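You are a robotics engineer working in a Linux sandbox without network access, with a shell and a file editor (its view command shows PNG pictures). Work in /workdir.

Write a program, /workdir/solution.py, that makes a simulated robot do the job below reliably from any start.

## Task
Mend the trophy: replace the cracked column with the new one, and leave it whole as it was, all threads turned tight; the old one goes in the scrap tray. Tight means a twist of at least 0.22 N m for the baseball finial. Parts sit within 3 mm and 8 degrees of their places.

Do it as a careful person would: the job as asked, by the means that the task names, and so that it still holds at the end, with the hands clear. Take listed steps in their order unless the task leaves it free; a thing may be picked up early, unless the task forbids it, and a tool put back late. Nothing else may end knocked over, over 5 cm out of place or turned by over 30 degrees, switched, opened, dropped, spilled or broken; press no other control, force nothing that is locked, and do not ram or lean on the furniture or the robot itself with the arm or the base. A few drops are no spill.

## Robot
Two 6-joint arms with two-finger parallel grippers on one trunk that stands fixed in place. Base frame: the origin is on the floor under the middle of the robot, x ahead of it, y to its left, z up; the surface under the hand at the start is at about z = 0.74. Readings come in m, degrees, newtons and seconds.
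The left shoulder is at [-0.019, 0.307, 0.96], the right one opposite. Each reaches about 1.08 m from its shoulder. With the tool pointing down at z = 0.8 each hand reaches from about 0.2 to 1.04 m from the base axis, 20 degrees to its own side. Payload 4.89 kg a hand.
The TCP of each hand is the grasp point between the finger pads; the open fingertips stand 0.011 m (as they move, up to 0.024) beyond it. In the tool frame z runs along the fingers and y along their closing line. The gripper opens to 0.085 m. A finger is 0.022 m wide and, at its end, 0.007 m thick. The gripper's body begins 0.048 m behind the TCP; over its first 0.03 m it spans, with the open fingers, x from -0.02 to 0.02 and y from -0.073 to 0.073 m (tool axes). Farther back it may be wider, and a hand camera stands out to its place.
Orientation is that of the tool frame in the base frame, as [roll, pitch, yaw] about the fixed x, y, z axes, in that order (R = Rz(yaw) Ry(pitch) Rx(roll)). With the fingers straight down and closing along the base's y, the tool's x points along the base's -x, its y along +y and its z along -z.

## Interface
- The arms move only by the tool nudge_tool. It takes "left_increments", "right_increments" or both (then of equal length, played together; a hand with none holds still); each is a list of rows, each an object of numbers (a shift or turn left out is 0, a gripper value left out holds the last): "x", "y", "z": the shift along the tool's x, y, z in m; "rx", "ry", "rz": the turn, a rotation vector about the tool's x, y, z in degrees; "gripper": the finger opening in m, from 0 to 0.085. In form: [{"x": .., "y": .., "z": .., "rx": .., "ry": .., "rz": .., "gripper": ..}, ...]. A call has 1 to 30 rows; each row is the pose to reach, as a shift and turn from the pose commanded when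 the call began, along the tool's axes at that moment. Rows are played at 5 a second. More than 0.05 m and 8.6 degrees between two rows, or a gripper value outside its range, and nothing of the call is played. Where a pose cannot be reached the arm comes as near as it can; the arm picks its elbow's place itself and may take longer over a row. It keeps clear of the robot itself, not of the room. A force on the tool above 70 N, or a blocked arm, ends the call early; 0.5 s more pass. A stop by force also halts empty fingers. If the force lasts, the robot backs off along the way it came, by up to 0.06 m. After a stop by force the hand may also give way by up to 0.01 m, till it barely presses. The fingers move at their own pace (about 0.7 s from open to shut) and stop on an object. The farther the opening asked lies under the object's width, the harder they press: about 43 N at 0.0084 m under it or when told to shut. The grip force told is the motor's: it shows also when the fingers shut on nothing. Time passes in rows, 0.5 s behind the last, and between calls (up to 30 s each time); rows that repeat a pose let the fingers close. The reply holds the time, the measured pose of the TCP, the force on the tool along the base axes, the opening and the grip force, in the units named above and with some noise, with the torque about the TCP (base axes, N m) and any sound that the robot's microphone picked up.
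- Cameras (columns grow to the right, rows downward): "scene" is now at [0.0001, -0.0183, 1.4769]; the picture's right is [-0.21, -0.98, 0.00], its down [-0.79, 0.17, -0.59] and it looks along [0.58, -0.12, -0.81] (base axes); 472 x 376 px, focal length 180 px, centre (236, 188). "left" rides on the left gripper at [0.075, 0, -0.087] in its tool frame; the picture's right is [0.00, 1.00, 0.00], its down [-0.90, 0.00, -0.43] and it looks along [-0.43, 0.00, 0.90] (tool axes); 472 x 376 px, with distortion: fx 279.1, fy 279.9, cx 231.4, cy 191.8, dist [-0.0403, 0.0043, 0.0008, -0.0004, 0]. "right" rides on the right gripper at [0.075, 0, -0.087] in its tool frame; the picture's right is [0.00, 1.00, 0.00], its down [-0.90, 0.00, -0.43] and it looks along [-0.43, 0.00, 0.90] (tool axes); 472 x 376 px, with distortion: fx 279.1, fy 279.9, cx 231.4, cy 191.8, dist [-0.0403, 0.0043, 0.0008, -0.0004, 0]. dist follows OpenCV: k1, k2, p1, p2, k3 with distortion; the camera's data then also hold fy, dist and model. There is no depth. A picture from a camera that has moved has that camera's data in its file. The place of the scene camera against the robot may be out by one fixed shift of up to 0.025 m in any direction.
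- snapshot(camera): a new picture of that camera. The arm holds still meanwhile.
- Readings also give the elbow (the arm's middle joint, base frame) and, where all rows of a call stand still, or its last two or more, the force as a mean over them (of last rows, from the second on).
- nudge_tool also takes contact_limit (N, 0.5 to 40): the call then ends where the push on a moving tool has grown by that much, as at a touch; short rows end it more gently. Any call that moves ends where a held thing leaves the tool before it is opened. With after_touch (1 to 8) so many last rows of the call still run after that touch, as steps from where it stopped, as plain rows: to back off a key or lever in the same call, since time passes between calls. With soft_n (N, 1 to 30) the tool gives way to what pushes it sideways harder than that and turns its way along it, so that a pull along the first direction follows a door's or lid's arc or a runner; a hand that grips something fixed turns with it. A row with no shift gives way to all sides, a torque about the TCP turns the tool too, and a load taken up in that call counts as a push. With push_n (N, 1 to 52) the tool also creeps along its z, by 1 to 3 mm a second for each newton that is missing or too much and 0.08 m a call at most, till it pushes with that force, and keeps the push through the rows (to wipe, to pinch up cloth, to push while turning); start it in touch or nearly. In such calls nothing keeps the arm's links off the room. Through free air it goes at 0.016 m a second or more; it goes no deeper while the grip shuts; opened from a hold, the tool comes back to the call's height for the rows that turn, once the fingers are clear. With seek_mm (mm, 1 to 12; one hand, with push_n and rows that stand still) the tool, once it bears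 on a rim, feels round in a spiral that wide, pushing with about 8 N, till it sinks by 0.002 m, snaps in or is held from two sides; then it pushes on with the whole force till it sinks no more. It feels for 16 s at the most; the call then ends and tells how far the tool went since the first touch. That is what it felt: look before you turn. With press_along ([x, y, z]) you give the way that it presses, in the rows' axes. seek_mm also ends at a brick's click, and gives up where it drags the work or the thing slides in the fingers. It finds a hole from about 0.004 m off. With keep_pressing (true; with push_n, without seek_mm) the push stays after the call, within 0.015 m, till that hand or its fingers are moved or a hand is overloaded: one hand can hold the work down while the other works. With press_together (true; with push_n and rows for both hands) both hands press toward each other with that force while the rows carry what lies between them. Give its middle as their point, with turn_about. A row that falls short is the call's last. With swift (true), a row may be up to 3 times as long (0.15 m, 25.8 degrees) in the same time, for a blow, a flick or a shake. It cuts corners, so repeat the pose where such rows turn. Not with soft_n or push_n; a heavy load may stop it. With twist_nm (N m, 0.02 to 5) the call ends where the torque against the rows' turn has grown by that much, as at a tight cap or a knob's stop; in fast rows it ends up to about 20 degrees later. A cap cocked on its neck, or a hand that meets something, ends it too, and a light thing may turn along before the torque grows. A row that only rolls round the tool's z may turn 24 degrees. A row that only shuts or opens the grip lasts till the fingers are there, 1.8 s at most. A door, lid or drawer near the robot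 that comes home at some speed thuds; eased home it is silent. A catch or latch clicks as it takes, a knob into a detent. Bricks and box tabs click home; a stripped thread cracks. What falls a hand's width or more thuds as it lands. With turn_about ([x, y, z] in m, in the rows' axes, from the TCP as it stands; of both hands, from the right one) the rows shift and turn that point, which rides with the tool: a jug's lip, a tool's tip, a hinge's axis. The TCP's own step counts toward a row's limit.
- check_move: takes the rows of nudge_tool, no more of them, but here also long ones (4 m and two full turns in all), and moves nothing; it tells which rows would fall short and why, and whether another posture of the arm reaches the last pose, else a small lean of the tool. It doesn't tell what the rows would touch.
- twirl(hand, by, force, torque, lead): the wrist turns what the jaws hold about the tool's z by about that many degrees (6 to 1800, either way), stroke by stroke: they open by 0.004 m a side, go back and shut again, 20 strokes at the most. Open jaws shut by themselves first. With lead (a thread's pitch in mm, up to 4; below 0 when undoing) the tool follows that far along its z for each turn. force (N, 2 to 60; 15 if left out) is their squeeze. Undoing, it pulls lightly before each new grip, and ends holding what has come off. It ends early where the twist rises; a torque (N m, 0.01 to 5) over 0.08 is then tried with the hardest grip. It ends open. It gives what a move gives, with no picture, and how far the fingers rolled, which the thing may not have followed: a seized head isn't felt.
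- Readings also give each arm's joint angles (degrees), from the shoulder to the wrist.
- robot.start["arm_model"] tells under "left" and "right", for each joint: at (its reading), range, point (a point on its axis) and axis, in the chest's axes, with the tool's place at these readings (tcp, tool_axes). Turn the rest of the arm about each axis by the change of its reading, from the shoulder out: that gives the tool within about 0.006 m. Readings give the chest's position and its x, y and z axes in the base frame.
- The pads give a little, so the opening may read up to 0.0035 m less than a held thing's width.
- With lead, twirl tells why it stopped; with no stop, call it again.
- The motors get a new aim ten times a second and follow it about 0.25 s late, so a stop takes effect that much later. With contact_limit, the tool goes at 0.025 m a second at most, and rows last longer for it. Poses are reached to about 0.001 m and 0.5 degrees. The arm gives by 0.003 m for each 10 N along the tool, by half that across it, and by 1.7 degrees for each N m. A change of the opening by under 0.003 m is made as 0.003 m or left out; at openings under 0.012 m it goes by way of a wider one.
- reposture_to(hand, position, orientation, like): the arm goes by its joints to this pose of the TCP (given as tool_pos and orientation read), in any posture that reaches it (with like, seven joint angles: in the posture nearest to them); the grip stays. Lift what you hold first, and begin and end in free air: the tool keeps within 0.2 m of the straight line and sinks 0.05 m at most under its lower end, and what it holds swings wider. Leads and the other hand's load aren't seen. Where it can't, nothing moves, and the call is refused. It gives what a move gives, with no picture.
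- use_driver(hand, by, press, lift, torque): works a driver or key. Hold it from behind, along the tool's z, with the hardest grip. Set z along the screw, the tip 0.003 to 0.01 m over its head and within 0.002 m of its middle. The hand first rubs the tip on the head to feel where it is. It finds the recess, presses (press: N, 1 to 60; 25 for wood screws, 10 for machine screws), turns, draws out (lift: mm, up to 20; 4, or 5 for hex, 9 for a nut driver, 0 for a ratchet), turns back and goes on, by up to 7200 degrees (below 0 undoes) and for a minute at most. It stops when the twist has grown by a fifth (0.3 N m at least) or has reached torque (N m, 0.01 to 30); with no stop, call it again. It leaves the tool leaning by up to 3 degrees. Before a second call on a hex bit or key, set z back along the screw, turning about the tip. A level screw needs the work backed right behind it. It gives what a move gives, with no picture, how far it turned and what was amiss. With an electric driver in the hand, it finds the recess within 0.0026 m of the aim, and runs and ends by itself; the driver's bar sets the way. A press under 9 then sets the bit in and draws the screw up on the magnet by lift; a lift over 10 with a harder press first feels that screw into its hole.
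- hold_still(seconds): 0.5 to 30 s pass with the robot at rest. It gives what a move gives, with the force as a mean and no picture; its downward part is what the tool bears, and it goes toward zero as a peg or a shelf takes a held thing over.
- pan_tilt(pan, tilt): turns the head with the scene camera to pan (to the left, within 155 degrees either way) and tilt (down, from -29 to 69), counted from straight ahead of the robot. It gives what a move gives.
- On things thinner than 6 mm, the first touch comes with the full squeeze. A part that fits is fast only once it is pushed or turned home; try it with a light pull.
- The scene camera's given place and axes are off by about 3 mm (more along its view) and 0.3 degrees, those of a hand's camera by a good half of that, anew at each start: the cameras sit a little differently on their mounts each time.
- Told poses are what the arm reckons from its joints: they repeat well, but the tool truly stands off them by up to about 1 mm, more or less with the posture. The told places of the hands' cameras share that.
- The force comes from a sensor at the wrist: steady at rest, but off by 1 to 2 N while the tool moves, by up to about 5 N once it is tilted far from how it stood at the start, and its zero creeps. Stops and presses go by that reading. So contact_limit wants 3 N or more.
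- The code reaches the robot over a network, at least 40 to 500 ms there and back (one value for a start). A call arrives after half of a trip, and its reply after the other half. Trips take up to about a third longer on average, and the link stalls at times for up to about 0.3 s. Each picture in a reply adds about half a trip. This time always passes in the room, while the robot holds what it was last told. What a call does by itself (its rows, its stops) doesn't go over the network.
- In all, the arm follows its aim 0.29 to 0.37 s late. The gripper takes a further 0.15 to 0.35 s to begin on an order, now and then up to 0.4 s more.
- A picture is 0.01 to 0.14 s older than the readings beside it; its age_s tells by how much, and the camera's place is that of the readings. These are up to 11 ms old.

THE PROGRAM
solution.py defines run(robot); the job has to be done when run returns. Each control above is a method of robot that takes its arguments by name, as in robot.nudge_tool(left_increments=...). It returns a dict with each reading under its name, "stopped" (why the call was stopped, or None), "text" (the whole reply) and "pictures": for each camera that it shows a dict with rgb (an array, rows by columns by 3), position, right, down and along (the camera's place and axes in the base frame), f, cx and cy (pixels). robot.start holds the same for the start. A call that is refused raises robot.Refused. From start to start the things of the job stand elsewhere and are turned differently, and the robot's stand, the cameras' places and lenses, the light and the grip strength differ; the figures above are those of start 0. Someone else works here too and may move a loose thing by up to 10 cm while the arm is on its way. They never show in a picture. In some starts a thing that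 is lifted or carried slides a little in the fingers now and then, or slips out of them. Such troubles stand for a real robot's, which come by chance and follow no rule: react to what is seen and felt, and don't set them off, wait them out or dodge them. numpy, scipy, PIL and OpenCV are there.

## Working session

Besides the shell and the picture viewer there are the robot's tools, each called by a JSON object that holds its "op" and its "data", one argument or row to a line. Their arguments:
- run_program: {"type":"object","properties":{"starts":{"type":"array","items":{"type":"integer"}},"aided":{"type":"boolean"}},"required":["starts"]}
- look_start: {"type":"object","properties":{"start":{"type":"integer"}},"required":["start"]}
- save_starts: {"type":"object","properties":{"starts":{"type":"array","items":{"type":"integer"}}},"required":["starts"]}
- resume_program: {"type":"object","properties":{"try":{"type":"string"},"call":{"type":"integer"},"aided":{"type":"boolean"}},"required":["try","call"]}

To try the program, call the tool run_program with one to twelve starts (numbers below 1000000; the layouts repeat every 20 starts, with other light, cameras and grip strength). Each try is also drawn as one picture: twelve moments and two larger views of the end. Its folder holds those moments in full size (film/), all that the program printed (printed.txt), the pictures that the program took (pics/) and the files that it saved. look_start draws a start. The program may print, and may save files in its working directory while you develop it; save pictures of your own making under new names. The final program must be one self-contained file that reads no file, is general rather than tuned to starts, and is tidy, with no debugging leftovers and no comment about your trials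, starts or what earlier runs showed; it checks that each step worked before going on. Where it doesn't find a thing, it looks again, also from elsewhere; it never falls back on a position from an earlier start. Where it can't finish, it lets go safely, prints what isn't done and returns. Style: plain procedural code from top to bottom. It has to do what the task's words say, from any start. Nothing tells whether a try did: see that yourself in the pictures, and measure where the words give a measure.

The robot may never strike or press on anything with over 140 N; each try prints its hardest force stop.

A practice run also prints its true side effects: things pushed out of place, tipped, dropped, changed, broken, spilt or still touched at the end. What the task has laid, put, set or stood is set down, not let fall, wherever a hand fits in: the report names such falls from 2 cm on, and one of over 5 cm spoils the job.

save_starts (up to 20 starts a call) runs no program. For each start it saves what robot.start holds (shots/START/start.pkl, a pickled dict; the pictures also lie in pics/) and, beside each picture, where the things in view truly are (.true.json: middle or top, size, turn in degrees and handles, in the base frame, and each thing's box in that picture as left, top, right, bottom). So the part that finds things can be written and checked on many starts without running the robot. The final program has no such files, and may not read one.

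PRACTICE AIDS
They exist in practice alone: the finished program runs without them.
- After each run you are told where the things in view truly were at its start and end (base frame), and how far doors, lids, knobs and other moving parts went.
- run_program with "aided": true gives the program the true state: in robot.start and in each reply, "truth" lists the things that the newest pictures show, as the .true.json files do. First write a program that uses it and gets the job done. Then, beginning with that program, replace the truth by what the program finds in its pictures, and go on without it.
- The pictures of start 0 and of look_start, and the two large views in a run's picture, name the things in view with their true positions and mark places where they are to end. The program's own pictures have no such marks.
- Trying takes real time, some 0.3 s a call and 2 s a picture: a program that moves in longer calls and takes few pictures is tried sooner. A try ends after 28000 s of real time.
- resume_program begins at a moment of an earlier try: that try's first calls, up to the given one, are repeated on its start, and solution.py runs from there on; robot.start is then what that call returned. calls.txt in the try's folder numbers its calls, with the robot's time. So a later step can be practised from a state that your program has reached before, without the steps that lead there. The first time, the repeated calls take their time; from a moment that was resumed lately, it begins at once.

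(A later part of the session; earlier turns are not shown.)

View /workdir/my/a.png

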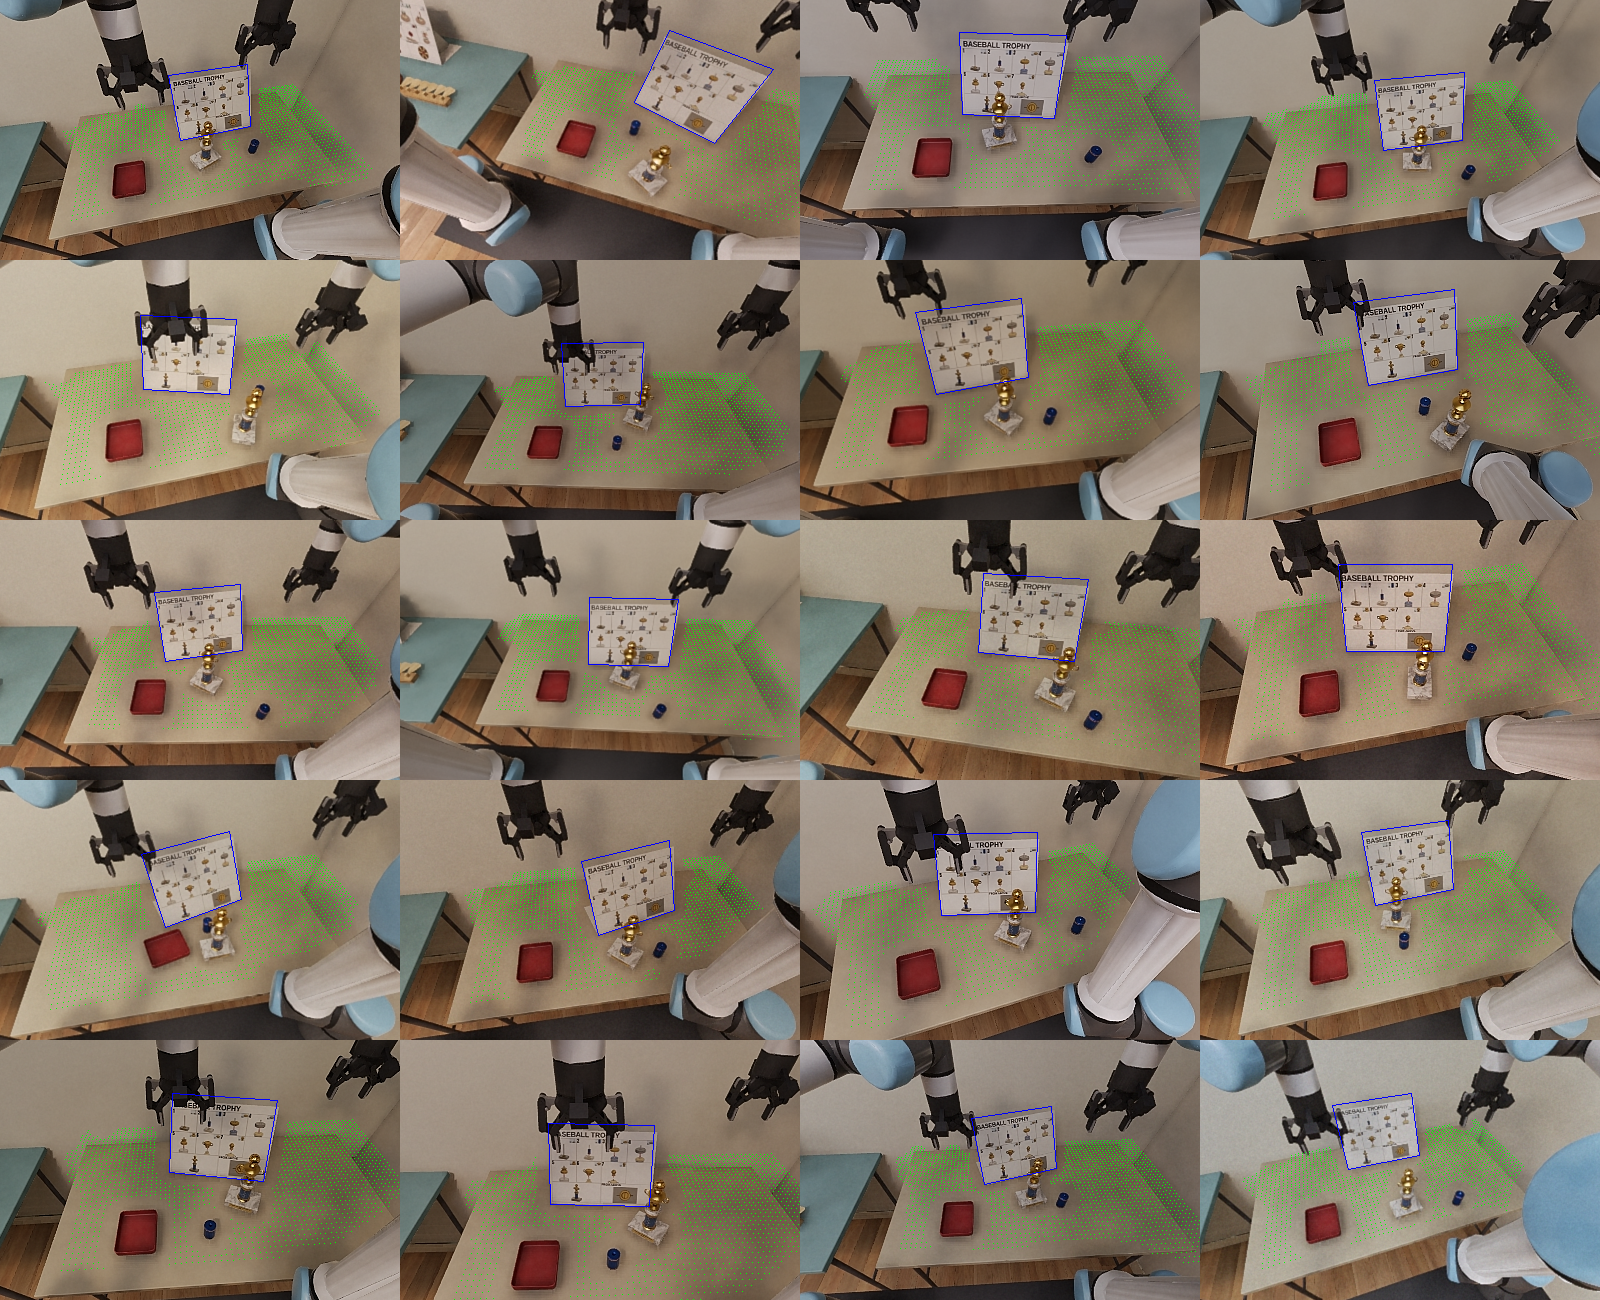

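```bash
cd /workdir && ls -la . src runs && cat src/10_head.py src/20_kin.py
```

```text
.:
total 84
drwxr-xr-x  8 agent agent 4096 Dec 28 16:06 .
drwxr-xr-x 22 root  root  4096 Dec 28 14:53 ..
-rw-r--r--  1 agent agent  944 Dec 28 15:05 explore1.py
-rw-r--r--  1 agent agent  911 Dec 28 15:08 explore2.py
-rw-r--r--  1 agent agent  725 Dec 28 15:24 explore3.py
-rw-r--r--  1 agent agent 3242 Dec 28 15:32 explore4.py
-rw-r--r--  1 agent agent 1304 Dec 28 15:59 explore5.py
-rw-r--r--  1 agent agent 1745 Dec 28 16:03 kin0.py
-rw-r--r--  1 agent agent 3657 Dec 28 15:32 lib0.py
-rw-r--r--  1 agent agent  894 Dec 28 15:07 mont.py
drwxr-xr-x  2 agent agent 4096 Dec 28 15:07 my
drwxr-xr-x  2 agent agent 4096 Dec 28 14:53 pics
drwxr-xr-x 10 agent agent 4096 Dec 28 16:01 runs
drwxr-xr-x 22 agent agent 4096 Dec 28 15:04 shots
-rw-r--r--  1 agent agent 4961 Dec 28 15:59 solution.py
drwxr-xr-x  2 agent agent 4096 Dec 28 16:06 src
drwxr-xr-x  3 agent agent 4096 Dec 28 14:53 start0
-rw-r--r--  1 agent agent  561 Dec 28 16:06 t_kin.py
-rw-r--r--  1 agent agent 1226 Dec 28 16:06 t_scene.py
-rw-r--r--  1 agent agent  982 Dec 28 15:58 vis0.py

runs:
total 40
drwxr-xr-x 10 agent agent 4096 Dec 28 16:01 .
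drwxr-xr-x  8 agent agent 4096 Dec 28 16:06 ..
drwxr-xr-x  4 agent agent 4096 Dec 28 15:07 002_start0
drwxr-xr-x  4 agent agent 4096 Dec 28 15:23 003_start0
drwxr-xr-x  4 agent agent 4096 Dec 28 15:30 004_start1
drwxr-xr-x  4 agent agent 4096 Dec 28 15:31 004_start2
drwxr-xr-x  4 agent agent 4096 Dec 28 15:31 004_start3
drwxr-xr-x  4 agent agent 4096 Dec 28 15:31 004_start4
drwxr-xr-x  4 agent agent 4096 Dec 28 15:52 005_start3
drwxr-xr-x  4 agent agent 4096 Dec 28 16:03 006_start3

src:
total 36
drwxr-xr-x 2 agent agent 4096 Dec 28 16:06 .
drwxr-xr-x 8 agent agent 4096 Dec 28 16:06 ..
-rw-r--r-- 1 agent agent  929 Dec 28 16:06 10_head.py
-rw-r--r-- 1 agent agent 6006 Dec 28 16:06 20_kin.py
-rw-r--r-- 1 agent agent 7993 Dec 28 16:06 30_move.py
-rw-r--r-- 1 agent agent 6980 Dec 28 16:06 40_see.py
import numpy as np
import cv2
from types import SimpleNamespace
from scipy.spatial.transform import Rotation

TABLE = 0.74
UP = np.array([0.0, 0.0, 1.0])
ROD_TOP = 0.219
BASE = np.array([0.13, 0.09, 0.032])
TRAY = np.array([0.14, 0.17, 0.03])
LEAFLET = np.array([0.42, 0.193, 0.265])
PITCH = 0.00125
LEAN = 35.0

def part(height, width, seat, hold, lean):
    return SimpleNamespace(height=height, width=width, seat=seat, hold=hold, lean=lean)

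PARTS = {
    "cracked column": part(0.070, 0.042, 0.037, 0.035, LEAN),
    "new column": part(0.070, 0.042, 0.037, 0.035, LEAN),
    "column ring": part(0.012, 0.050, 0.107, 0.002, LEAN),
    "marble disc": part(0.014, 0.058, 0.119, 0.002, LEAN),
    "cup riser": part(0.026, 0.040, 0.133, 0.002, LEAN),
    "trophy urn": part(0.048, 0.057, 0.159, 0.021, 0.0),
    "baseball finial": part(0.048, 0.035, 0.207, 0.011, 0.0),
}
S = SimpleNamespace()

class Trouble(Exception):
    pass


# ---------------------------------------------------------------- geometry of the arm

def wrap(angle, period=360.0):
    return (angle + period / 2) % period - period / 2


def flat(heading):
    a = np.radians(heading)
    return np.stack([np.cos(a), np.sin(a), 0 * a], -1)


def unit(v):
    return v / np.maximum(np.linalg.norm(v, axis=-1, keepdims=True), 1e-9)


def tool_axes(heading, lean):
    """Tool frame whose fingers point down, leaning toward the heading; the camera is behind."""
    ahead, a = flat(heading), np.radians(lean)[..., None]
    z = ahead * np.sin(a) - UP * np.cos(a)
    x = -ahead * np.cos(a) - UP * np.sin(a)
    return np.stack([x, np.cross(z, x), z], -1)


def frame(pose):
    """A pose is (x, y, z, heading, lean). Gives its position and axes."""
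    pose = np.asarray(pose, float)
    return pose[..., :3], tool_axes(pose[..., 3], pose[..., 4])


def finger_reach(width):
    """How far the fingertips stand beyond the TCP at an opening."""
    return np.sqrt(0.0571 ** 2 - (width / 2 - 0.0049) ** 2) - 0.032


def measure_arm(start):
    model = start["arm_model"]["right"]
    p = np.array(model["point"]) + start["chest position"]
    n = np.array(model["axis"][1])
    def span(i, j):
        return np.linalg.norm(np.cross(p[i] - p[j], n))
    return SimpleNamespace(base=p[0], upper=span(3, 1), fore=span(4, 3), side=(p[5] - p[0]) @ n,
                           wrist=abs((p[6] - p[5]) @ model["axis"][5]),
                           tool=abs((np.array(model["tcp"]) + start["chest position"] - p[5]) @ model["axis"][6]))


def arm_at(poses):
    """For each pose: room left to the arm's own limits (m), the wrist's roll, and points of the arm."""
    arm = S.arm
    p, axes = frame(poses)
    hand = p - arm.tool * axes[..., 2]
    out = hand - arm.base
    radius = np.maximum(np.hypot(out[..., 0], out[..., 1]), arm.side + 1e-6)
    swing = np.degrees(np.arctan2(out[..., 1], out[..., 0]) - np.arcsin(arm.side / radius))
    ahead, side = flat(swing), flat(swing + 90)
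    link = unit(np.cross(axes[..., 2], side))
    roll = np.degrees(np.arctan2(-(link * axes[..., 1]).sum(-1), -(link * axes[..., 0]).sum(-1)))
    wrist = hand - arm.wrist * link - arm.side * side
    reach = np.linalg.norm(wrist - arm.base, axis=-1)
    forward = ((wrist - arm.base) * ahead).sum(-1)
    rise = np.arctan2(wrist[..., 2] - arm.base[2], forward)
    rise = rise + np.arccos(np.clip((arm.upper ** 2 + reach ** 2 - arm.fore ** 2) / (2 * arm.upper * reach), -1, 1))
    elbow = arm.base + arm.upper * (ahead * np.cos(rise)[..., None] + UP * np.sin(rise)[..., None])
    shoulder = arm.base + arm.side * side
    camera = p + axes @ np.array([0.08, 0.0, -0.1])
    room = np.min([reach - 0.195, arm.upper + arm.fore - 0.04 - reach, forward - 0.14,
                   np.linalg.norm(hand - shoulder, axis=-1) - 0.24,
                   np.linalg.norm(camera - shoulder, axis=-1) - 0.25], axis=0)
    points = np.stack([hand, hand - arm.wrist * link, wrist, wrist + 0.25 * (elbow - wrist)], -2)
    return room, -roll, points


def hand_spheres(opening):
    """Spheres (x, y, z, radius) in the tool frame that cover the gripper and its camera."""
    tip, half = finger_reach(opening), opening / 2
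    side = [(0, half + 0.004, tip - 0.008, 0.012), (0, half + 0.006, tip - 0.026, 0.014),
            (0, half + 0.010, tip - 0.050, 0.020), (0, half / 2 + 0.032, -0.070, 0.022)]
    middle = [(0, 0, -0.07, 0.028), (0, 0, -0.11, 0.04), (0, 0, -0.15, 0.045), (0, 0, -0.195, 0.05),
              (0.08, 0, -0.098, 0.028), (0.045, 0, -0.12, 0.025)]
    return np.array(side + [(x, -y, z, r) for x, y, z, r in side] + middle)


def box_distance(points, place, size):
    """Distance to a box that stands on the table at (x, y, yaw)."""
    d = points - [place[0], place[1], TABLE]
    local = np.stack([d @ flat(place[2]), d @ flat(place[2] + 90), d[..., 2] - size[2] / 2], -1)
    gap = np.abs(local) - np.asarray(size) / 2
    return np.linalg.norm(np.maximum(gap, 0), axis=-1) + np.minimum(gap.max(-1), 0)


def post_distance(points, xy, radius, height):
    across = np.hypot(points[..., 0] - xy[0], points[..., 1] - xy[1]) - radius
    above = points[..., 2] - TABLE - height
    return np.hypot(np.maximum(across, 0), np.maximum(above, 0)) + np.minimum(np.maximum(across, above), 0)


def thing_distance(points, ignore=()):
    """Distance from points to the nearest known thing on the table."""
    gaps = [np.full(points.shape[:-1], 1.0)]
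    if S.leaflet is not None:
        slope = unit(UP - 1.9 * flat(S.leaflet[2] + 90))
        foot = np.append(S.leaflet[:2], TABLE) - LEAFLET[1] / 2 * flat(S.leaflet[2] + 90)
        gaps.append(np.maximum(box_distance(points, S.leaflet, LEAFLET), (points - foot) @ slope))
    if S.tray is not None and "tray" not in ignore:
        gaps.append(box_distance(points, S.tray, TRAY))
    if S.trophy is not None and "trophy" not in ignore:
        gaps += [box_distance(points, S.trophy, BASE), post_distance(points, S.trophy, 0.004, ROD_TOP)]
        for name in S.stack:
            radius = 0.046 if name == "trophy urn" else PARTS[name].width / 2
            gaps.append(post_distance(points, S.trophy, radius, PARTS[name].seat + PARTS[name].height))
    for name, place in S.loose.items():
        if name not in ignore:
            radius = 0.046 if name == "trophy urn" else PARTS[name].width / 2
            gaps.append(post_distance(points, place, radius, PARTS[name].height))
    return np.min(gaps, axis=0)


def clearance(poses, opening, ignore=(), load=None):
    """For each pose: the least gap between the arm (with its load) and the things on the table."""
    p, axes = frame(poses)
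    spheres = hand_spheres(opening)
    if load is not None:
        spheres = np.vstack([spheres, load])
    points = p[..., None, :] + np.einsum("...ij,kj->...ki", axes, spheres[:, :3])
    gap = (thing_distance(points, ignore) - spheres[:, 3]).min(-1)
    return np.minimum(gap, (thing_distance(arm_at(poses)[2]) - 0.068).min(-1))
```

```bash
cd /workdir && cat src/30_move.py src/40_see.py
```

```text
# ---------------------------------------------------------------- moving

def told_pose(hand="right"):
    reply = S.reply
    turn = Rotation.from_euler("xyz", reply[hand + "_orientation"], degrees=True)
    return np.array(reply[hand + "_tool_pos"], float), turn.as_matrix()


def pose_of(position, axes):
    heading = np.degrees(np.arctan2(-axes[0, 1], axes[1, 1]))
    lean = np.degrees(np.arctan2(axes[:, 2] @ flat(heading), -axes[2, 2]))
    return np.array([*position, heading, lean])


def row(shift=(0, 0, 0), turn=(0, 0, 0), opening=None):
    values = dict(zip(("x", "y", "z", "rx", "ry", "rz"), map(float, [*shift, *turn])))
    if opening is not None:
        values["gripper"] = float(opening)
    return values


def play(rows, **options):
    """Plays rows with the right hand and keeps track of its commanded pose. Gives the stop, if any."""
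    position, axes = S.aim
    S.reply = S.robot.nudge_tool(right_increments=rows, **options)
    shift = axes @ [rows[-1][k] for k in ("x", "y", "z")]
    turn = Rotation.from_rotvec([rows[-1][k] for k in ("rx", "ry", "rz")], degrees=True)
    told, told_axes = told_pose()
    if S.reply["stopped"] and turn.magnitude() < 1e-3 and np.linalg.norm(shift) > 1e-3:
        S.aim = position + unit(shift) * ((told - position) @ unit(shift)), axes
    elif S.reply["stopped"]:
        S.aim = told, told_axes
    else:
        S.aim = position + shift, axes @ turn.as_matrix()
    LOG_PLAY(rows, options)
    return S.reply["stopped"]


def follow(poses, opening=None, **options):
    """Goes through poses, one a row."""
    for first in range(0, len(poses), 30):
        position, axes = S.aim
        rows = [row(axes.T @ (p - position), Rotation.from_matrix(axes.T @ a).as_rotvec(degrees=True), opening)
                for p, a in zip(*frame(poses[first:first + 30]))]
        if play(rows, **options):
            return S.reply["stopped"]
    return None


def shift_by(shift, step=0.04, opening=None, **options):
    """A straight move along the base's axes."""
    local = S.aim[1].T @ shift
    count = int(np.clip(np.ceil(np.linalg.norm(local) / step), 1, 30))
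    return play([row(local * (i + 1) / count, opening=opening) for i in range(count)], **options)


def set_opening(opening):
    play([row(opening=opening)])


def trim(position):
    """Takes out what the arm missed of a position."""
    miss = position - told_pose()[0]
    if np.linalg.norm(miss) > 0.0005:
        shift_by(miss)


def leg(a, b):
    """Poses from a to b, in steps that fit a row; the heading turns the way that the wrist allows."""
    a, b = np.array(a, float), np.array(b, float)
    roll = arm_at(np.array([a, b]))[1]
    swing = [np.degrees(np.arctan2(*(p[1::-1] - S.arm.base[1::-1]))) for p in (a, b)]
    turn = swing[1] - swing[0] - (roll[1] - roll[0])
    b[3] = a[3] + turn + wrap(b[3] - a[3] - turn)
    count = int(np.ceil(max(np.linalg.norm(b[:3] - a[:3]) / 0.045, np.hypot(*(b[3:] - a[3:])) / 8.0, 1e-6)))
    return a + np.outer(np.arange(1, count + 1) / count, b - a)


def route(goal, opening, load=None):
    """The quickest clear way to a pose: straight, or up, across and down."""
    here, goal = pose_of(*S.aim), np.array(goal, float)
    ends = clearance(np.array([here, goal]), opening, load=load)
    best, best_score = None, -np.inf
    top = max(here[2], goal[2])
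    outward = unit((here[:3] + goal[:3]) / 2 * [1, 1, 0] - S.arm.base * [1, 1, 0])
    for height in (None, top, top + 0.05, top + 0.1, top + 0.18, top + 0.26):
        for bulge in (0.0, 0.08, 0.16):
            corners = [here, goal]
            if height is not None:
                corners[1:1] = [np.r_[p[:2], height, p[3:]] for p in corners if height > p[2] + 0.005]
            if bulge:
                k = int(height is not None and height > here[2] + 0.005)
                across = leg(corners[k], corners[k + 1])
                corners.insert(k + 1, across[(len(across) - 1) // 2] + np.r_[bulge * outward, 0, 0])
            legs = [leg(a, b) for a, b in zip(corners, corners[1:])]
            path = np.vstack([np.vstack([part, part[-1:]]) for part in legs])[:-1]
            room, roll, _ = arm_at(path)
            gone = np.linalg.norm(path[:, :3] - here[:3], axis=1)
            left = np.linalg.norm(path[:, :3] - goal[:3], axis=1)
            wanted = np.minimum(0.035, np.minimum(ends[0] - 0.002 + 0.3 * gone, ends[1] - 0.002 + 0.3 * left))
            lack = min((clearance(path, opening, load=load) - wanted).min(), room.min() + 0.012, 0)
            score = 5000 * lack - len(path) - 1000 * (np.abs(np.diff(roll)) > 90).any()
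            if score > best_score:
                best, best_score = path, score
        if best_score > -len(best) - 1e-6:
            break
    LOG("route", len(best), round(best_score, 1))
    return best


def travel(goal, opening=None):
    """Goes to a pose through free air."""
    width = S.reply["right_gripper_width"] if opening is None else max(opening, S.reply["right_gripper_width"])
    load = None if S.held is None else load_spheres(S.held)
    stop = follow(route(goal, width, load), opening)
    if not stop:
        told, told_axes = told_pose()
        drift = Rotation.from_matrix(S.aim[1].T @ told_axes).as_rotvec()
        S.aim = S.aim[0] + 0.4 * (told - S.aim[0]), S.aim[1] @ Rotation.from_rotvec(0.4 * drift).as_matrix()
    return stop


def grip_pose(name, foot, heading):
    """The pose in which the hand holds a part that stands with its foot at a point."""
    part = PARTS[name]
    a, tip = np.radians(part.lean), finger_reach(part.width - 0.003)
    below = tip * np.cos(a) + 0.011 * np.sin(a)
    ahead = tip * np.sin(a) - 0.011 * np.cos(a) + 0.003 if part.lean else 0.0
    heading = np.asarray(heading, float)
    position = foot - ahead * flat(heading) + (part.hold + below) * UP
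    return np.concatenate([position, heading[..., None], np.full(heading.shape + (1,), part.lean)], -1)


def load_spheres(name):
    part = PARTS[name]
    position, axes = frame(grip_pose(name, np.zeros(3), 0.0))
    radius = 0.046 if name == "trophy urn" else part.width / 2
    heights = np.linspace(min(radius, part.height / 2), part.height / 2, 2)
    return np.array([[*(axes.T @ (h * UP - position)), radius] for h in heights])


def wide(name):
    return min(PARTS[name].width + 0.026, 0.085)


def best_heading(name, foot, rise, ignore, headings=None):
    """The heading from which the hand best gets at a part's place, with its clearance."""
    headings = np.arange(0.0, 360.0, 10.0) if headings is None else np.asarray(headings, float)
    poses = grip_pose(name, foot, headings) + np.linspace(0, rise, 4)[:, None, None] * [0, 0, 1, 0, 0]
    room, roll, _ = arm_at(poses)
    room, roll = room.min(0), roll[0]
    gap = clearance(poses, wide(name), ignore).min(0)
    cost = (3000 * np.maximum(0.04 - gap, 0) + 30000 * np.maximum(0.01 - gap, 0) + 1000 * np.maximum(0.03 - room, 0)
            + 1e5 * np.maximum(-room, 0) + 1e4 * (np.abs(roll) > 165) + 0.1 * np.abs(roll)
            + 0.1 * np.abs(roll - S.reply["right_joint angles"][6]))
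    best = cost.argmin()
    return headings[best], min(gap[best], room[best] + 0.03)


def parking_place(name):
    """A free place on the table for a part, near the trophy and easy to reach."""
    spots = S.free
    gap = thing_distance(spots + 0.01 * UP)
    distance = np.linalg.norm(spots[:, :2] - S.trophy[:2], axis=1)
    reach = np.linalg.norm(spots[:, :2] - S.arm.base[:2], axis=1)
    cost = distance + 6 * np.maximum(0.12 - gap, 0) + 2 * np.maximum(np.abs(reach - 0.56) - 0.1, 0)
    best, best_gap = None, 0.005
    for spot in spots[np.argsort(np.where(gap > 0.06, cost, np.inf))[:min(60, (gap > 0.06).sum())]]:
        heading, gap = best_heading(name, spot, 0.08, (name,))
        if gap > best_gap:
            best, best_gap = (spot, heading), gap
        if gap > 0.035:
            break
    if best is None:
        raise Trouble("there is no free place on the table for the " + name)
    return best


# ---------------------------------------------------------------- pictures

def project(view, points):
    """Pixels at which points of the base frame show."""
    local = (points - view.position) @ view.axes
    xy = local[..., :2] / np.maximum(local[..., 2:], 1e-3)
    x, y = xy[..., 0], xy[..., 1]
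    k1, k2, p1, p2, k3 = view.dist
    r2 = np.minimum(x * x + y * y, 3.0)
    gain = 1 + r2 * (k1 + r2 * (k2 + r2 * k3))
    bent = [x * gain + 2 * p1 * x * y + p2 * (r2 + 2 * x * x), y * gain + p1 * (r2 + 2 * y * y) + 2 * p2 * x * y]
    return np.stack(bent, -1) * view.focal + view.centre


def sample(image, pixels, outside=0.0):
    shape = pixels.shape[:-1]
    count = int(np.prod(shape))
    at = np.zeros((-(-count // 512) * 512, 2), np.float32)
    at[:count] = np.clip(pixels.reshape(-1, 2), -9, 9999)
    values = cv2.remap(image, at.reshape(-1, 512, 2), None, cv2.INTER_LINEAR,
                       borderMode=cv2.BORDER_CONSTANT, borderValue=(outside,) * 4)
    return values.reshape((-1,) + image.shape[2:])[:count].reshape(shape + image.shape[2:])


def ramp(values, low, high):
    return np.clip((values - low) / (high - low), 0, 1).astype(np.float32)


def table_grid(step, xs=(0.15, 1.05), ys=(-0.95, 0.65)):
    x, y = np.meshgrid(np.arange(*xs, step), np.arange(*ys, step), indexing="ij")
    return np.stack([x, y, np.full_like(x, TABLE)], -1)


def make_view(picture):
    """A picture with its camera and with maps of the colours, judged against the table's colour."""
    view = SimpleNamespace(
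        rgb=picture["rgb"].astype(np.float32), position=np.array(picture["position"], float),
        axes=np.array([picture["right"], picture["down"], picture["along"]], float).T,
        focal=np.array([picture["f"], picture.get("fy", picture["f"])]),
        centre=np.array([picture["cx"], picture["cy"]]), dist=np.array(picture.get("dist", np.zeros(5)), float))
    log = np.log(cv2.GaussianBlur(view.rgb, (0, 0), 0.7) + 8)
    tones = np.stack([log[..., 0] - log[..., 2], log[..., 0] - log[..., 1], log.mean(-1)], -1)
    top = table_grid(0.015, (0.3, 0.8), (-0.65, 0.4)) if S.free is None else S.free
    seen = sample(tones, project(view, top), np.nan).reshape(-1, 3)
    seen = seen[seen[:, 2] > 4.2]
    view.table = np.median(seen if len(seen) > 20 else tones[tones[..., 2] > 4.2], axis=0)
    warm, rosy, light = np.moveaxis(tones - view.table, -1, 0)
    red = ramp(rosy - 0.5 * warm, 0.15, 0.35) * ramp(warm, 0.3, 0.6)
    view.warm = warm
    view.maps = {
        "red": red,
        "gold": ramp(warm, 0.2, 0.5) * (1 - red),
        "blue": ramp(-warm, 0.35, 0.7),
        "white": ramp(-warm, 0.03, 0.15) * ramp(warm, -0.55, -0.35) * ramp(light, -0.8, -0.5),
        "table": ramp(-np.abs(warm), -0.16, -0.10) * ramp(-np.abs(rosy), -0.10, -0.06) * ramp(light, -0.7, -0.5)}
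    return view


def match(view, template, xs, ys, yaws):
    """The place (x, y, yaw) where a template of coloured points fits best, and how well."""
    x, y = np.meshgrid(xs, ys, indexing="ij")
    origins = np.stack([x, y, np.full_like(x, TABLE)], -1).reshape(-1, 1, 3)
    best = None, -np.inf
    for yaw in yaws:
        turn = np.array([flat(yaw), flat(yaw + 90), UP])
        score = sum(weight * sample(view.maps[colour], project(view, origins + points @ turn)).mean(-1)
                    for colour, weight, points in template)
        if score.max() > best[1]:
            best = np.append(origins[score.argmax(), 0, :2], yaw), score.max()
    return best


def match_near(view, template, place, radius, turn):
    steps = np.linspace(-1, 1, 9)
    return match(view, template, place[0] + radius * steps, place[1] + radius * steps,
                 place[2] + turn * steps if turn else place[2:])


def circle(radius, height, count=10):
    return radius * flat(np.arange(count) * 360.0 / count) + height * UP


def rectangle(length, width, height, count=5):
    t = np.linspace(-1, 1, count)
    sides = [(t, 0 * t + s) for s in (-1, 1)] + [(0 * t + s, t) for s in (-1, 1)]
    return np.vstack([np.stack([u * length / 2, v * width / 2, 0 * t + height], -1) for u, v in sides])


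def find_leaflet(view):
    def rim(margin):
        low = [(u, margin) for u in np.linspace(-0.19, 0.19, 11)]
        sides = [(s * (LEAFLET[0] / 2 - margin), v) for s in (-1, 1) for v in np.linspace(0.02, 0.12, 4)]
        u, v = np.array(low + sides).T
        return np.stack([u, -LEAFLET[1] / 2 + 0.59 * v, 0.81 * v], -1)
    def template(margin):
        return [("white", 1, rim(margin)), ("table", 0.5, rim(-margin)), ("white", -0.5, rim(-margin))]
    place, _ = match(view, template(0.025), np.arange(0.45, 1.05, 0.02), np.arange(-0.7, 0.5, 0.025),
                     np.arange(-135, -44, 9))
    place, _ = match_near(view, template(0.012), place, 0.03, 9)
    place, score = match_near(view, template(0.006), place, 0.012, 4)
    return place if score > 0.6 else None


def find_tray(view):
    def template(margin):
        inner, outer = [rectangle(*(TRAY[:2] + 2 * m), 0.02) for m in (-margin, margin)]
        return [("red", 1, inner), ("red", -1, outer)]
    grid = table_grid(0.02)
    redness = cv2.blur(sample(view.maps["red"], project(view, grid + 0.02 * UP)), (6, 6))
    middle = grid.reshape(-1, 3)[redness.argmax()]
    place, _ = match_near(view, template(0.02), [middle[0], middle[1], 0.0], 0.04, 80)
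    place, _ = match_near(view, template(0.01), place, 0.016, 16)
    place, score = match_near(view, template(0.006), place, 0.006, 6)
    return place if score > 0.5 else None


def find_trophy(view):
    upper = np.vstack([circle(0.012, h, 4) for h in (0.18, 0.195, 0.215, 0.238)])
    slab = np.vstack([circle(0.035, BASE[2], 6), circle(0.045, BASE[2], 6)])
    template = [("gold", 1, upper), ("white", 0.7, slab), ("blue", 0.3, circle(0.01, 0.07, 4)),
                ("gold", -0.5, circle(0.06, 0.235, 8))]
    place, _ = match(view, template, np.arange(0.25, 0.9, 0.012), np.arange(-0.7, 0.5, 0.012), [0.0])
    def outline(margin):
        inner, outer = [rectangle(*(BASE[:2] + 2 * m), 0.025, 7) for m in (-margin, margin)]
        return template + [("white", 1.5, inner), ("white", -1.5, outer)]
    place, _ = match_near(view, outline(0.012), place, 0.016, 80)
    place, _ = match_near(view, outline(0.008), place, 0.008, 16)
    return place if match_near(view, template, place, 0.0, 0)[1] > 0.9 else None


def find_free_table(view):
    """Points of the table's top that are seen bare and lie well inside its edges."""
    grid = table_grid(0.01)
    bare = (sample(view.maps["table"], project(view, grid)) > 0.5).astype(np.uint8)
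    bare = cv2.morphologyEx(bare, cv2.MORPH_OPEN, np.ones((5, 5), np.uint8))
    count, labels, stats, _ = cv2.connectedComponentsWithStats(bare, connectivity=4)
    if count < 2:
        return None
    top = (labels == 1 + stats[1:, cv2.CC_STAT_AREA].argmax()).astype(np.uint8)
    inside = cv2.distanceTransform(top, cv2.DIST_L2, 3) > 6
    return grid[::2, ::2][inside[::2, ::2]]
```

```bash
cd /workdir && cat lib0.py explore4.py vis0.py mont.py t_scene.py t_kin.py; ls runs/005_start3 my
```

```text
import numpy as np, cv2, pickle
from scipy.spatial.transform import Rotation as Rot

import builtins
def print(*a):
    with open('log.txt','a') as f: builtins.print(*a,file=f)
class S: pass
G=S()
def note(r):
    G.last=r
    return r
def meas(hand):
    r=G.last
    return np.array(r[hand+'_tool_pos'],float), Rot.from_euler('xyz',r[hand+'_orientation'],degrees=True).as_matrix()
def down(yaw, pitch=0):
    # yaw 0: start orientation
    R0=np.diag([-1.,1,-1])
    return Rot.from_euler('z',yaw,degrees=True).as_matrix()@Rot.from_euler('y',-pitch,degrees=True).as_matrix()@R0
def rows_to(p0,R0,p1,R1,step=0.04,astep=8,grip=None):
    rv=Rot.from_matrix(R0.T@R1).as_rotvec(degrees=True)
    d=R0.T@(p1-p0)
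    n=int(max(1,np.ceil(np.linalg.norm(d)/step),np.ceil(np.linalg.norm(rv)/astep)))
    rows=[]
    for i in range(1,n+1):
        t=i/n
        row=dict(zip(['x','y','z','rx','ry','rz'],[float(v) for v in list(d*t)+list(rv*t)]))
        if grip is not None: row['gripper']=grip
        rows.append(row)
    return rows
def init(robot):
    G.robot=robot; G.last=robot.start
    G.cmd={h:meas(h) for h in ('left','right')}
    G.n=0
def move(hand,p,R=None,step=0.04,astep=8,grip=None,hold=0,**kw):
    p0,R0=G.cmd[hand]
    p=np.array(p,float)
    if R is None: R=R0
    rows=rows_to(p0,R0,p,R,step,astep,grip)
    if len(rows)+hold>30:
        t=0.5
        rv=Rot.from_matrix(R0.T@R).as_rotvec()
        move(hand,p0+(p-p0)*t,R0@Rot.from_rotvec(rv*t).as_matrix(),step,astep,grip,**kw)
        return move(hand,p,R,step,astep,grip,hold,**kw)
    rows+=[rows[-1]]*hold
    r=note(G.robot.nudge_tool(**{hand+'_increments':rows},**kw))
    G.cmd[hand]=(p,R)
    pm,Rm=meas(hand)
    print('move',hand,p.round(4),'->',pm,'ang',np.degrees(Rot.from_matrix(R.T@Rm).magnitude()).round(2),'F',r[hand+'_force'],'T',r[hand+'_wrist_torque'],'w',r[hand+'_gripper_width'],r[hand+'_grip_force'],'stop',r['stopped'],'t',r['clock'],list(r.get('pictures',{})))
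    if r['stopped']:
        G.cmd[hand]=(pm,Rm); print(r['text'])
    return r
def snap(cam,name):
    r=G.robot.snapshot(camera=cam)
    pic=r['pictures'][cam]
    pickle.dump((pic,r.get('truth')),open(f'{name}.pkl','wb'))
    return r
CAMP=np.array([0.075,0,-0.087])
def look_pose(target,dist,yaw,elev):
    # camera looks at target from distance dist, heading yaw, looking down by elev
    R=down(yaw,90-elev-25.5)
    al=R@np.array([-0.43,0,0.903])
    c=np.array(target)-al*dist
    return c-R@CAMP,R
import time, os
def brief(r,hand='right'):
    print('   t',r['clock'],'p',r[hand+'_tool_pos'],r[hand+'_orientation'],'F',r[hand+'_force'],r.get(hand+'_mean force'),'T',r[hand+'_wrist_torque'],'w',r[hand+'_gripper_width'],r[hand+'_grip_force'],'j7',r[hand+'_joint angles'][6],'stop',r['stopped'],'real',round(time.time()%10000,1))
    for l in r['text'].split('\n'):
        if not l.startswith(('chest','head','left_','right_','clock')): print('      |',l)
def tr(r,names=None):
    for t in r.get('truth',[]):
        if names is None or any(n in t['name'] for n in names): print('    ',t['name'],t.get('centre'),t.get('yaw'),t.get('tilt'))
def truth(r,name):
    for t in r.get('truth',[]):
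        if t['name']==name: return t
def raw(hand,rows,**kw):
    r=note(G.robot.nudge_tool(**{hand+'_increments':rows},**kw))
    p,R=G.cmd[hand]; l=rows[-1]
    G.cmd[hand]=(p+R@np.array([l.get(k,0) for k in 'xyz']),R@Rot.from_rotvec([l.get(k,0) for k in ('rx','ry','rz')],degrees=True).as_matrix())
    if r['stopped']: G.cmd[hand]=meas(hand)
    brief(r,hand)
    return r
def roll_rows(a,z=0,step=23.5):
    n=int(np.ceil(abs(a)/step))
    return [dict(rz=a*(i+1)/n,z=z*(i+1)/n) for i in range(n)]
def tip(w): return 0.011+np.sqrt(0.05714**2-(w/2-0.0049)**2)-0.04303
def grasp(xy,zlow,w,yaw,th):
    t=np.radians(th); h=np.array([np.cos(np.radians(yaw)),np.sin(np.radians(yaw))])
    below=tip(w)*np.cos(t)+0.011*np.sin(t)
    ahead=(tip(w)*np.sin(t)-0.011*np.cos(t)+0.003) if th else 0
    return np.array([*(np.array(xy)-h*ahead),zlow+below]),down(yaw,th)
def run(robot):
    init(robot)
    T=np.array([0.453,-0.159])
    up=np.array([0,0,1.])
    p,R=look_pose([*T,0.955],0.21,-90,8)
    move('left',p+[0,0.05,0.1],R); move('left',p,R)
    G.cmd['right']=(np.array([*T,0.9823]),down(-148))
    for k in range(2,14):
        r=raw('right',roll_rows(-330,-0.00115))
        r=raw('right',[dict(z=-0.0015)]*3)
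        tr(r,['base','urn','finial'])
        if r['right_mean force'][2]>-2: break
        r=raw('right',[dict(z=0.0015),dict(z=0.0015,gripper=0.044)]+[dict(q,z=0.0015) for q in roll_rows(330)][:-1]+[dict(rz=330,z=0.0015,gripper=0.025)])
    print('strokes',k+1)
    snap('left','fin_free')
    p,R=G.cmd['right']
    move('right',p+up*0.03,step=0.01)
    tr(snap('left','fin_up'),['base','finial'])
    raw('right',roll_rows(165))
    snap('right','fin_hand')
    move('right',[0.47,-0.30,1.01],down(0))
    move('right',[0.47,-0.30,0.79])
    move('right',[0.47,-0.30,0.765],step=0.005,contact_limit=4)
    r=raw('right',[dict(gripper=0.06)]); tr(r,['finial'])
    move('right',[0.47,-0.30,0.85],grip=0.085)
    snap('right','fin_table')
    move('right',[0.47,-0.30,1.03])
    # urn
    move('right',[*T,1.03],down(82))
    snap('right','urn_top')
    move('right',[*T,0.94])
    raw('right',[dict(gripper=0.045)]*2)
    snap('right','urn_hand0')
    move('right',[*T,1.02],step=0.015)
    tr(snap('left','urn_up'),['base','urn'])
    move('right',[0.47,-0.42,1.02],down(20))
    move('right',[0.47,-0.42,0.795])
    move('right',[0.47,-0.42,0.77],step=0.005,contact_limit=4)
    r=raw('right',[dict(gripper=0.085)]); tr(r,['urn'])
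    move('right',[0.47,-0.42,0.86])
    snap('right','urn_table')
    move('right',[0.47,-0.42,1.03])
    for name,z0,zg,w,park in [('riser',0.873,0.002,0.04,(0.47,-0.53)),('disc',0.859,0.002,0.058,(0.48,0.05)),('ring',0.847,0.002,0.05,(0.38,0.0)),('cracked',0.777,0.035,0.042,(0.41,0.24))]:
        p,R=grasp(T,z0+zg,w,20,35)
        zt=0.975-z0
        move('right',p+up*zt,R)
        snap('right',name+'_top')
        move('right',p,R)
        raw('right',[dict(gripper=w-0.012)]*2)
        snap('right',name+'_hand0')
        move('right',p+up*zt,R,step=0.015)
        tr(snap('left',name+'_up'),['base',name])
        snap('right',name+'_hand1')
        if name=='disc': move('left',[0.35,0.45,1.15],down(0))
        q,R=grasp(park,0.74+zg,w,20 if name!='cracked' else 45,35)
        move('right',[q[0],q[1],p[2]+zt],R)
        move('right',q+up*0.015,R)
        move('right',q-up*0.004,R,step=0.005,contact_limit=4)
        r=raw('right',[dict(gripper=0.085)]); tr(r,[name])
        move('right',q+up*0.08,R)
        snap('right',name+'_table')
        move('right',[q[0],q[1],1.02],R)
    for i,(el,d,z) in enumerate([(10,0.16,0.94),(20,0.25,0.86),(40,0.18,0.80)]):
        p,R=look_pose([*T,z],d,20,el)
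        move('right',p,R); snap('right',f'rod{i}')
    tr(snap('scene','scene1'))
import numpy as np, cv2, pickle, json
def project(pic,P):
    d=np.asarray(P,float)-pic['position']
    z=d@pic['along']; z=np.maximum(z,1e-3)
    x=d@pic['right']/z; y=d@pic['down']/z
    if 'dist' in pic:
        k1,k2,p1,p2,k3=pic['dist']; r2=np.minimum(x*x+y*y,3)
        g=1+r2*(k1+r2*(k2+r2*k3))
        x,y=x*g+2*p1*x*y+p2*(r2+2*x*x),y*g+p1*(r2+2*y*y)+2*p2*x*y
    return np.stack([pic['cx']+pic['f']*x,pic['cy']+pic.get('fy',pic['f'])*y],-1)
def plan_view(pic,z=0.74,res=0.004,xr=(0.1,1.1),yr=(-0.9,0.7)):
    X,Y=np.meshgrid(np.arange(xr[1],xr[0],-res),np.arange(yr[1],yr[0],-res),indexing='ij')
    uv=project(pic,np.stack([X,Y,X*0+z],-1)).astype(np.float32)
    return cv2.remap(pic['rgb'],uv[...,0],uv[...,1],cv2.INTER_LINEAR)
def start(i): return pickle.load(open(f'shots/{i}/start.pkl','rb'))
def things(i):
    th={}
    for c in ['scene','left','right']:
        for t in json.load(open(f'shots/{i}/pics/000_{c}.true.json'))['things']: th[t['name']]=t
    return th
import sys,pickle,cv2,numpy as np
def load(f):
    if f.endswith('.pkl'):
        o=pickle.load(open(f,'rb'))
        if isinstance(o,tuple): o=o[0]
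        return np.ascontiguousarray(o['rgb'][...,::-1])
    return cv2.imread(f)
def mont(files,out,cols=2,scale=2,rot=True,crop=None):
    ims=[]
    for f in files:
        im=load(f) if isinstance(f,str) else f
        if crop: im=im[crop[1]:crop[3],crop[0]:crop[2]]
        if rot: im=im[::-1,::-1]
        im=cv2.resize(im,None,fx=scale,fy=scale,interpolation=cv2.INTER_CUBIC)
        if isinstance(f,str): cv2.putText(im,f.split('/')[-1],(4,14),0,0.5,(0,255,255),1)
        ims.append(im)
    while len(ims)%cols: ims.append(ims[0]*0)
    cv2.imwrite(out,np.vstack([np.hstack(ims[i:i+cols]) for i in range(0,len(ims),cols)]))
if __name__=='__main__':
    mont(sys.argv[5:],sys.argv[1],int(sys.argv[2]),float(sys.argv[3]),int(sys.argv[4]))
import pickle,time
exec(''.join(open(f'src/{n}.py').read() for n in ('10_head','20_kin','30_move','40_see')))
import vis0
ims=[]
for i in range(20):
    st=vis0.start(i); th=vis0.things(i); S.free=None
    t0=time.time()
    v=make_view(st['pictures']['scene'])
    L=find_leaflet(v); Y=find_tray(v); T=find_trophy(v); F=find_free_table(v)
    def err(p,t,per):
        if p is None: return None
        if t is None: return '?'
        c=t.get('centre',t.get('top'))
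        return [round((p[0]-c[0])*1000),round((p[1]-c[1])*1000),round(wrap(p[2]-t['yaw'],per))]
    print(i,'leaf',err(L,th.get('trophy leaflet'),360),'tray',err(Y,th['scrap'],180),'trophy',err(T,th['trophy base'],180),len(F),round(time.time()-t0,2))
    im=st['pictures']['scene']['rgb'][...,::-1].copy()
    for p in project(v,F): cv2.circle(im,tuple(p.round().astype(int)),0,(0,255,0),-1)
    if L is not None:
        P=np.array([[-.21,-.0965,0],[.21,-.0965,0],[.21,.0965,.265],[-.21,.0965,.265]])@np.array([flat(L[2]),flat(L[2]+90),UP])+[L[0],L[1],TABLE]
        cv2.polylines(im,[project(v,P).round().astype(np.int32)],True,(255,0,0),1)
    ims.append(im[30:290,40:440])
cv2.imwrite('my/a.png',np.vstack([np.hstack(ims[r*4:r*4+4]) for r in range(5)]))
import pickle,time
exec(''.join(open(f'src/{n}.py').read() for n in ('10_head','20_kin','30_move')))
import kin0,vis0
st=vis0.start(3); S.arm=measure_arm(st); print(S.arm)
m=st['arm_model']['right']
for pose in [(0.4462,-0.1615,0.9,20,35),(0.463,-0.532,0.767,20,35),(0.452,-0.16,0.94,82,0),(0.4047,0.2346,0.804,45,35),(0.5,0,0.9,-70,35),(0.3933,-0.1809,0.9682,20,51)]:
    p,R=frame(pose); q=kin0.ik(m,p,R,m['at'])
    print(q.round(1),[np.round(v,3) for v in arm_at(np.array(pose))[:2]],(arm_at(np.array(pose))[2][2]-kin0.fk(m,q)[2][3]).round(3),pose_of(p,R))
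my:
a.png
all_left.png
all_right.png
all_scene.png
b.png

runs/005_start3:
calls.txt
cracked_hand0.pkl
cracked_hand1.pkl
cracked_table.pkl
cracked_top.pkl
cracked_up.pkl
disc_hand0.pkl
disc_hand1.pkl
disc_table.pkl
disc_top.pkl
disc_up.pkl
film
film.png
fin_free.pkl
fin_hand.pkl
fin_table.pkl
fin_up.pkl
log.txt
pics
printed.txt
ring_hand0.pkl
ring_hand1.pkl
ring_table.pkl
ring_top.pkl
ring_up.pkl
riser_hand0.pkl
riser_hand1.pkl
riser_table.pkl
riser_top.pkl
riser_up.pkl
rod0.pkl
rod1.pkl
rod2.pkl
scene1.pkl
solution.py
urn_hand0.pkl
urn_table.pkl
urn_top.pkl
urn_up.pkl
```

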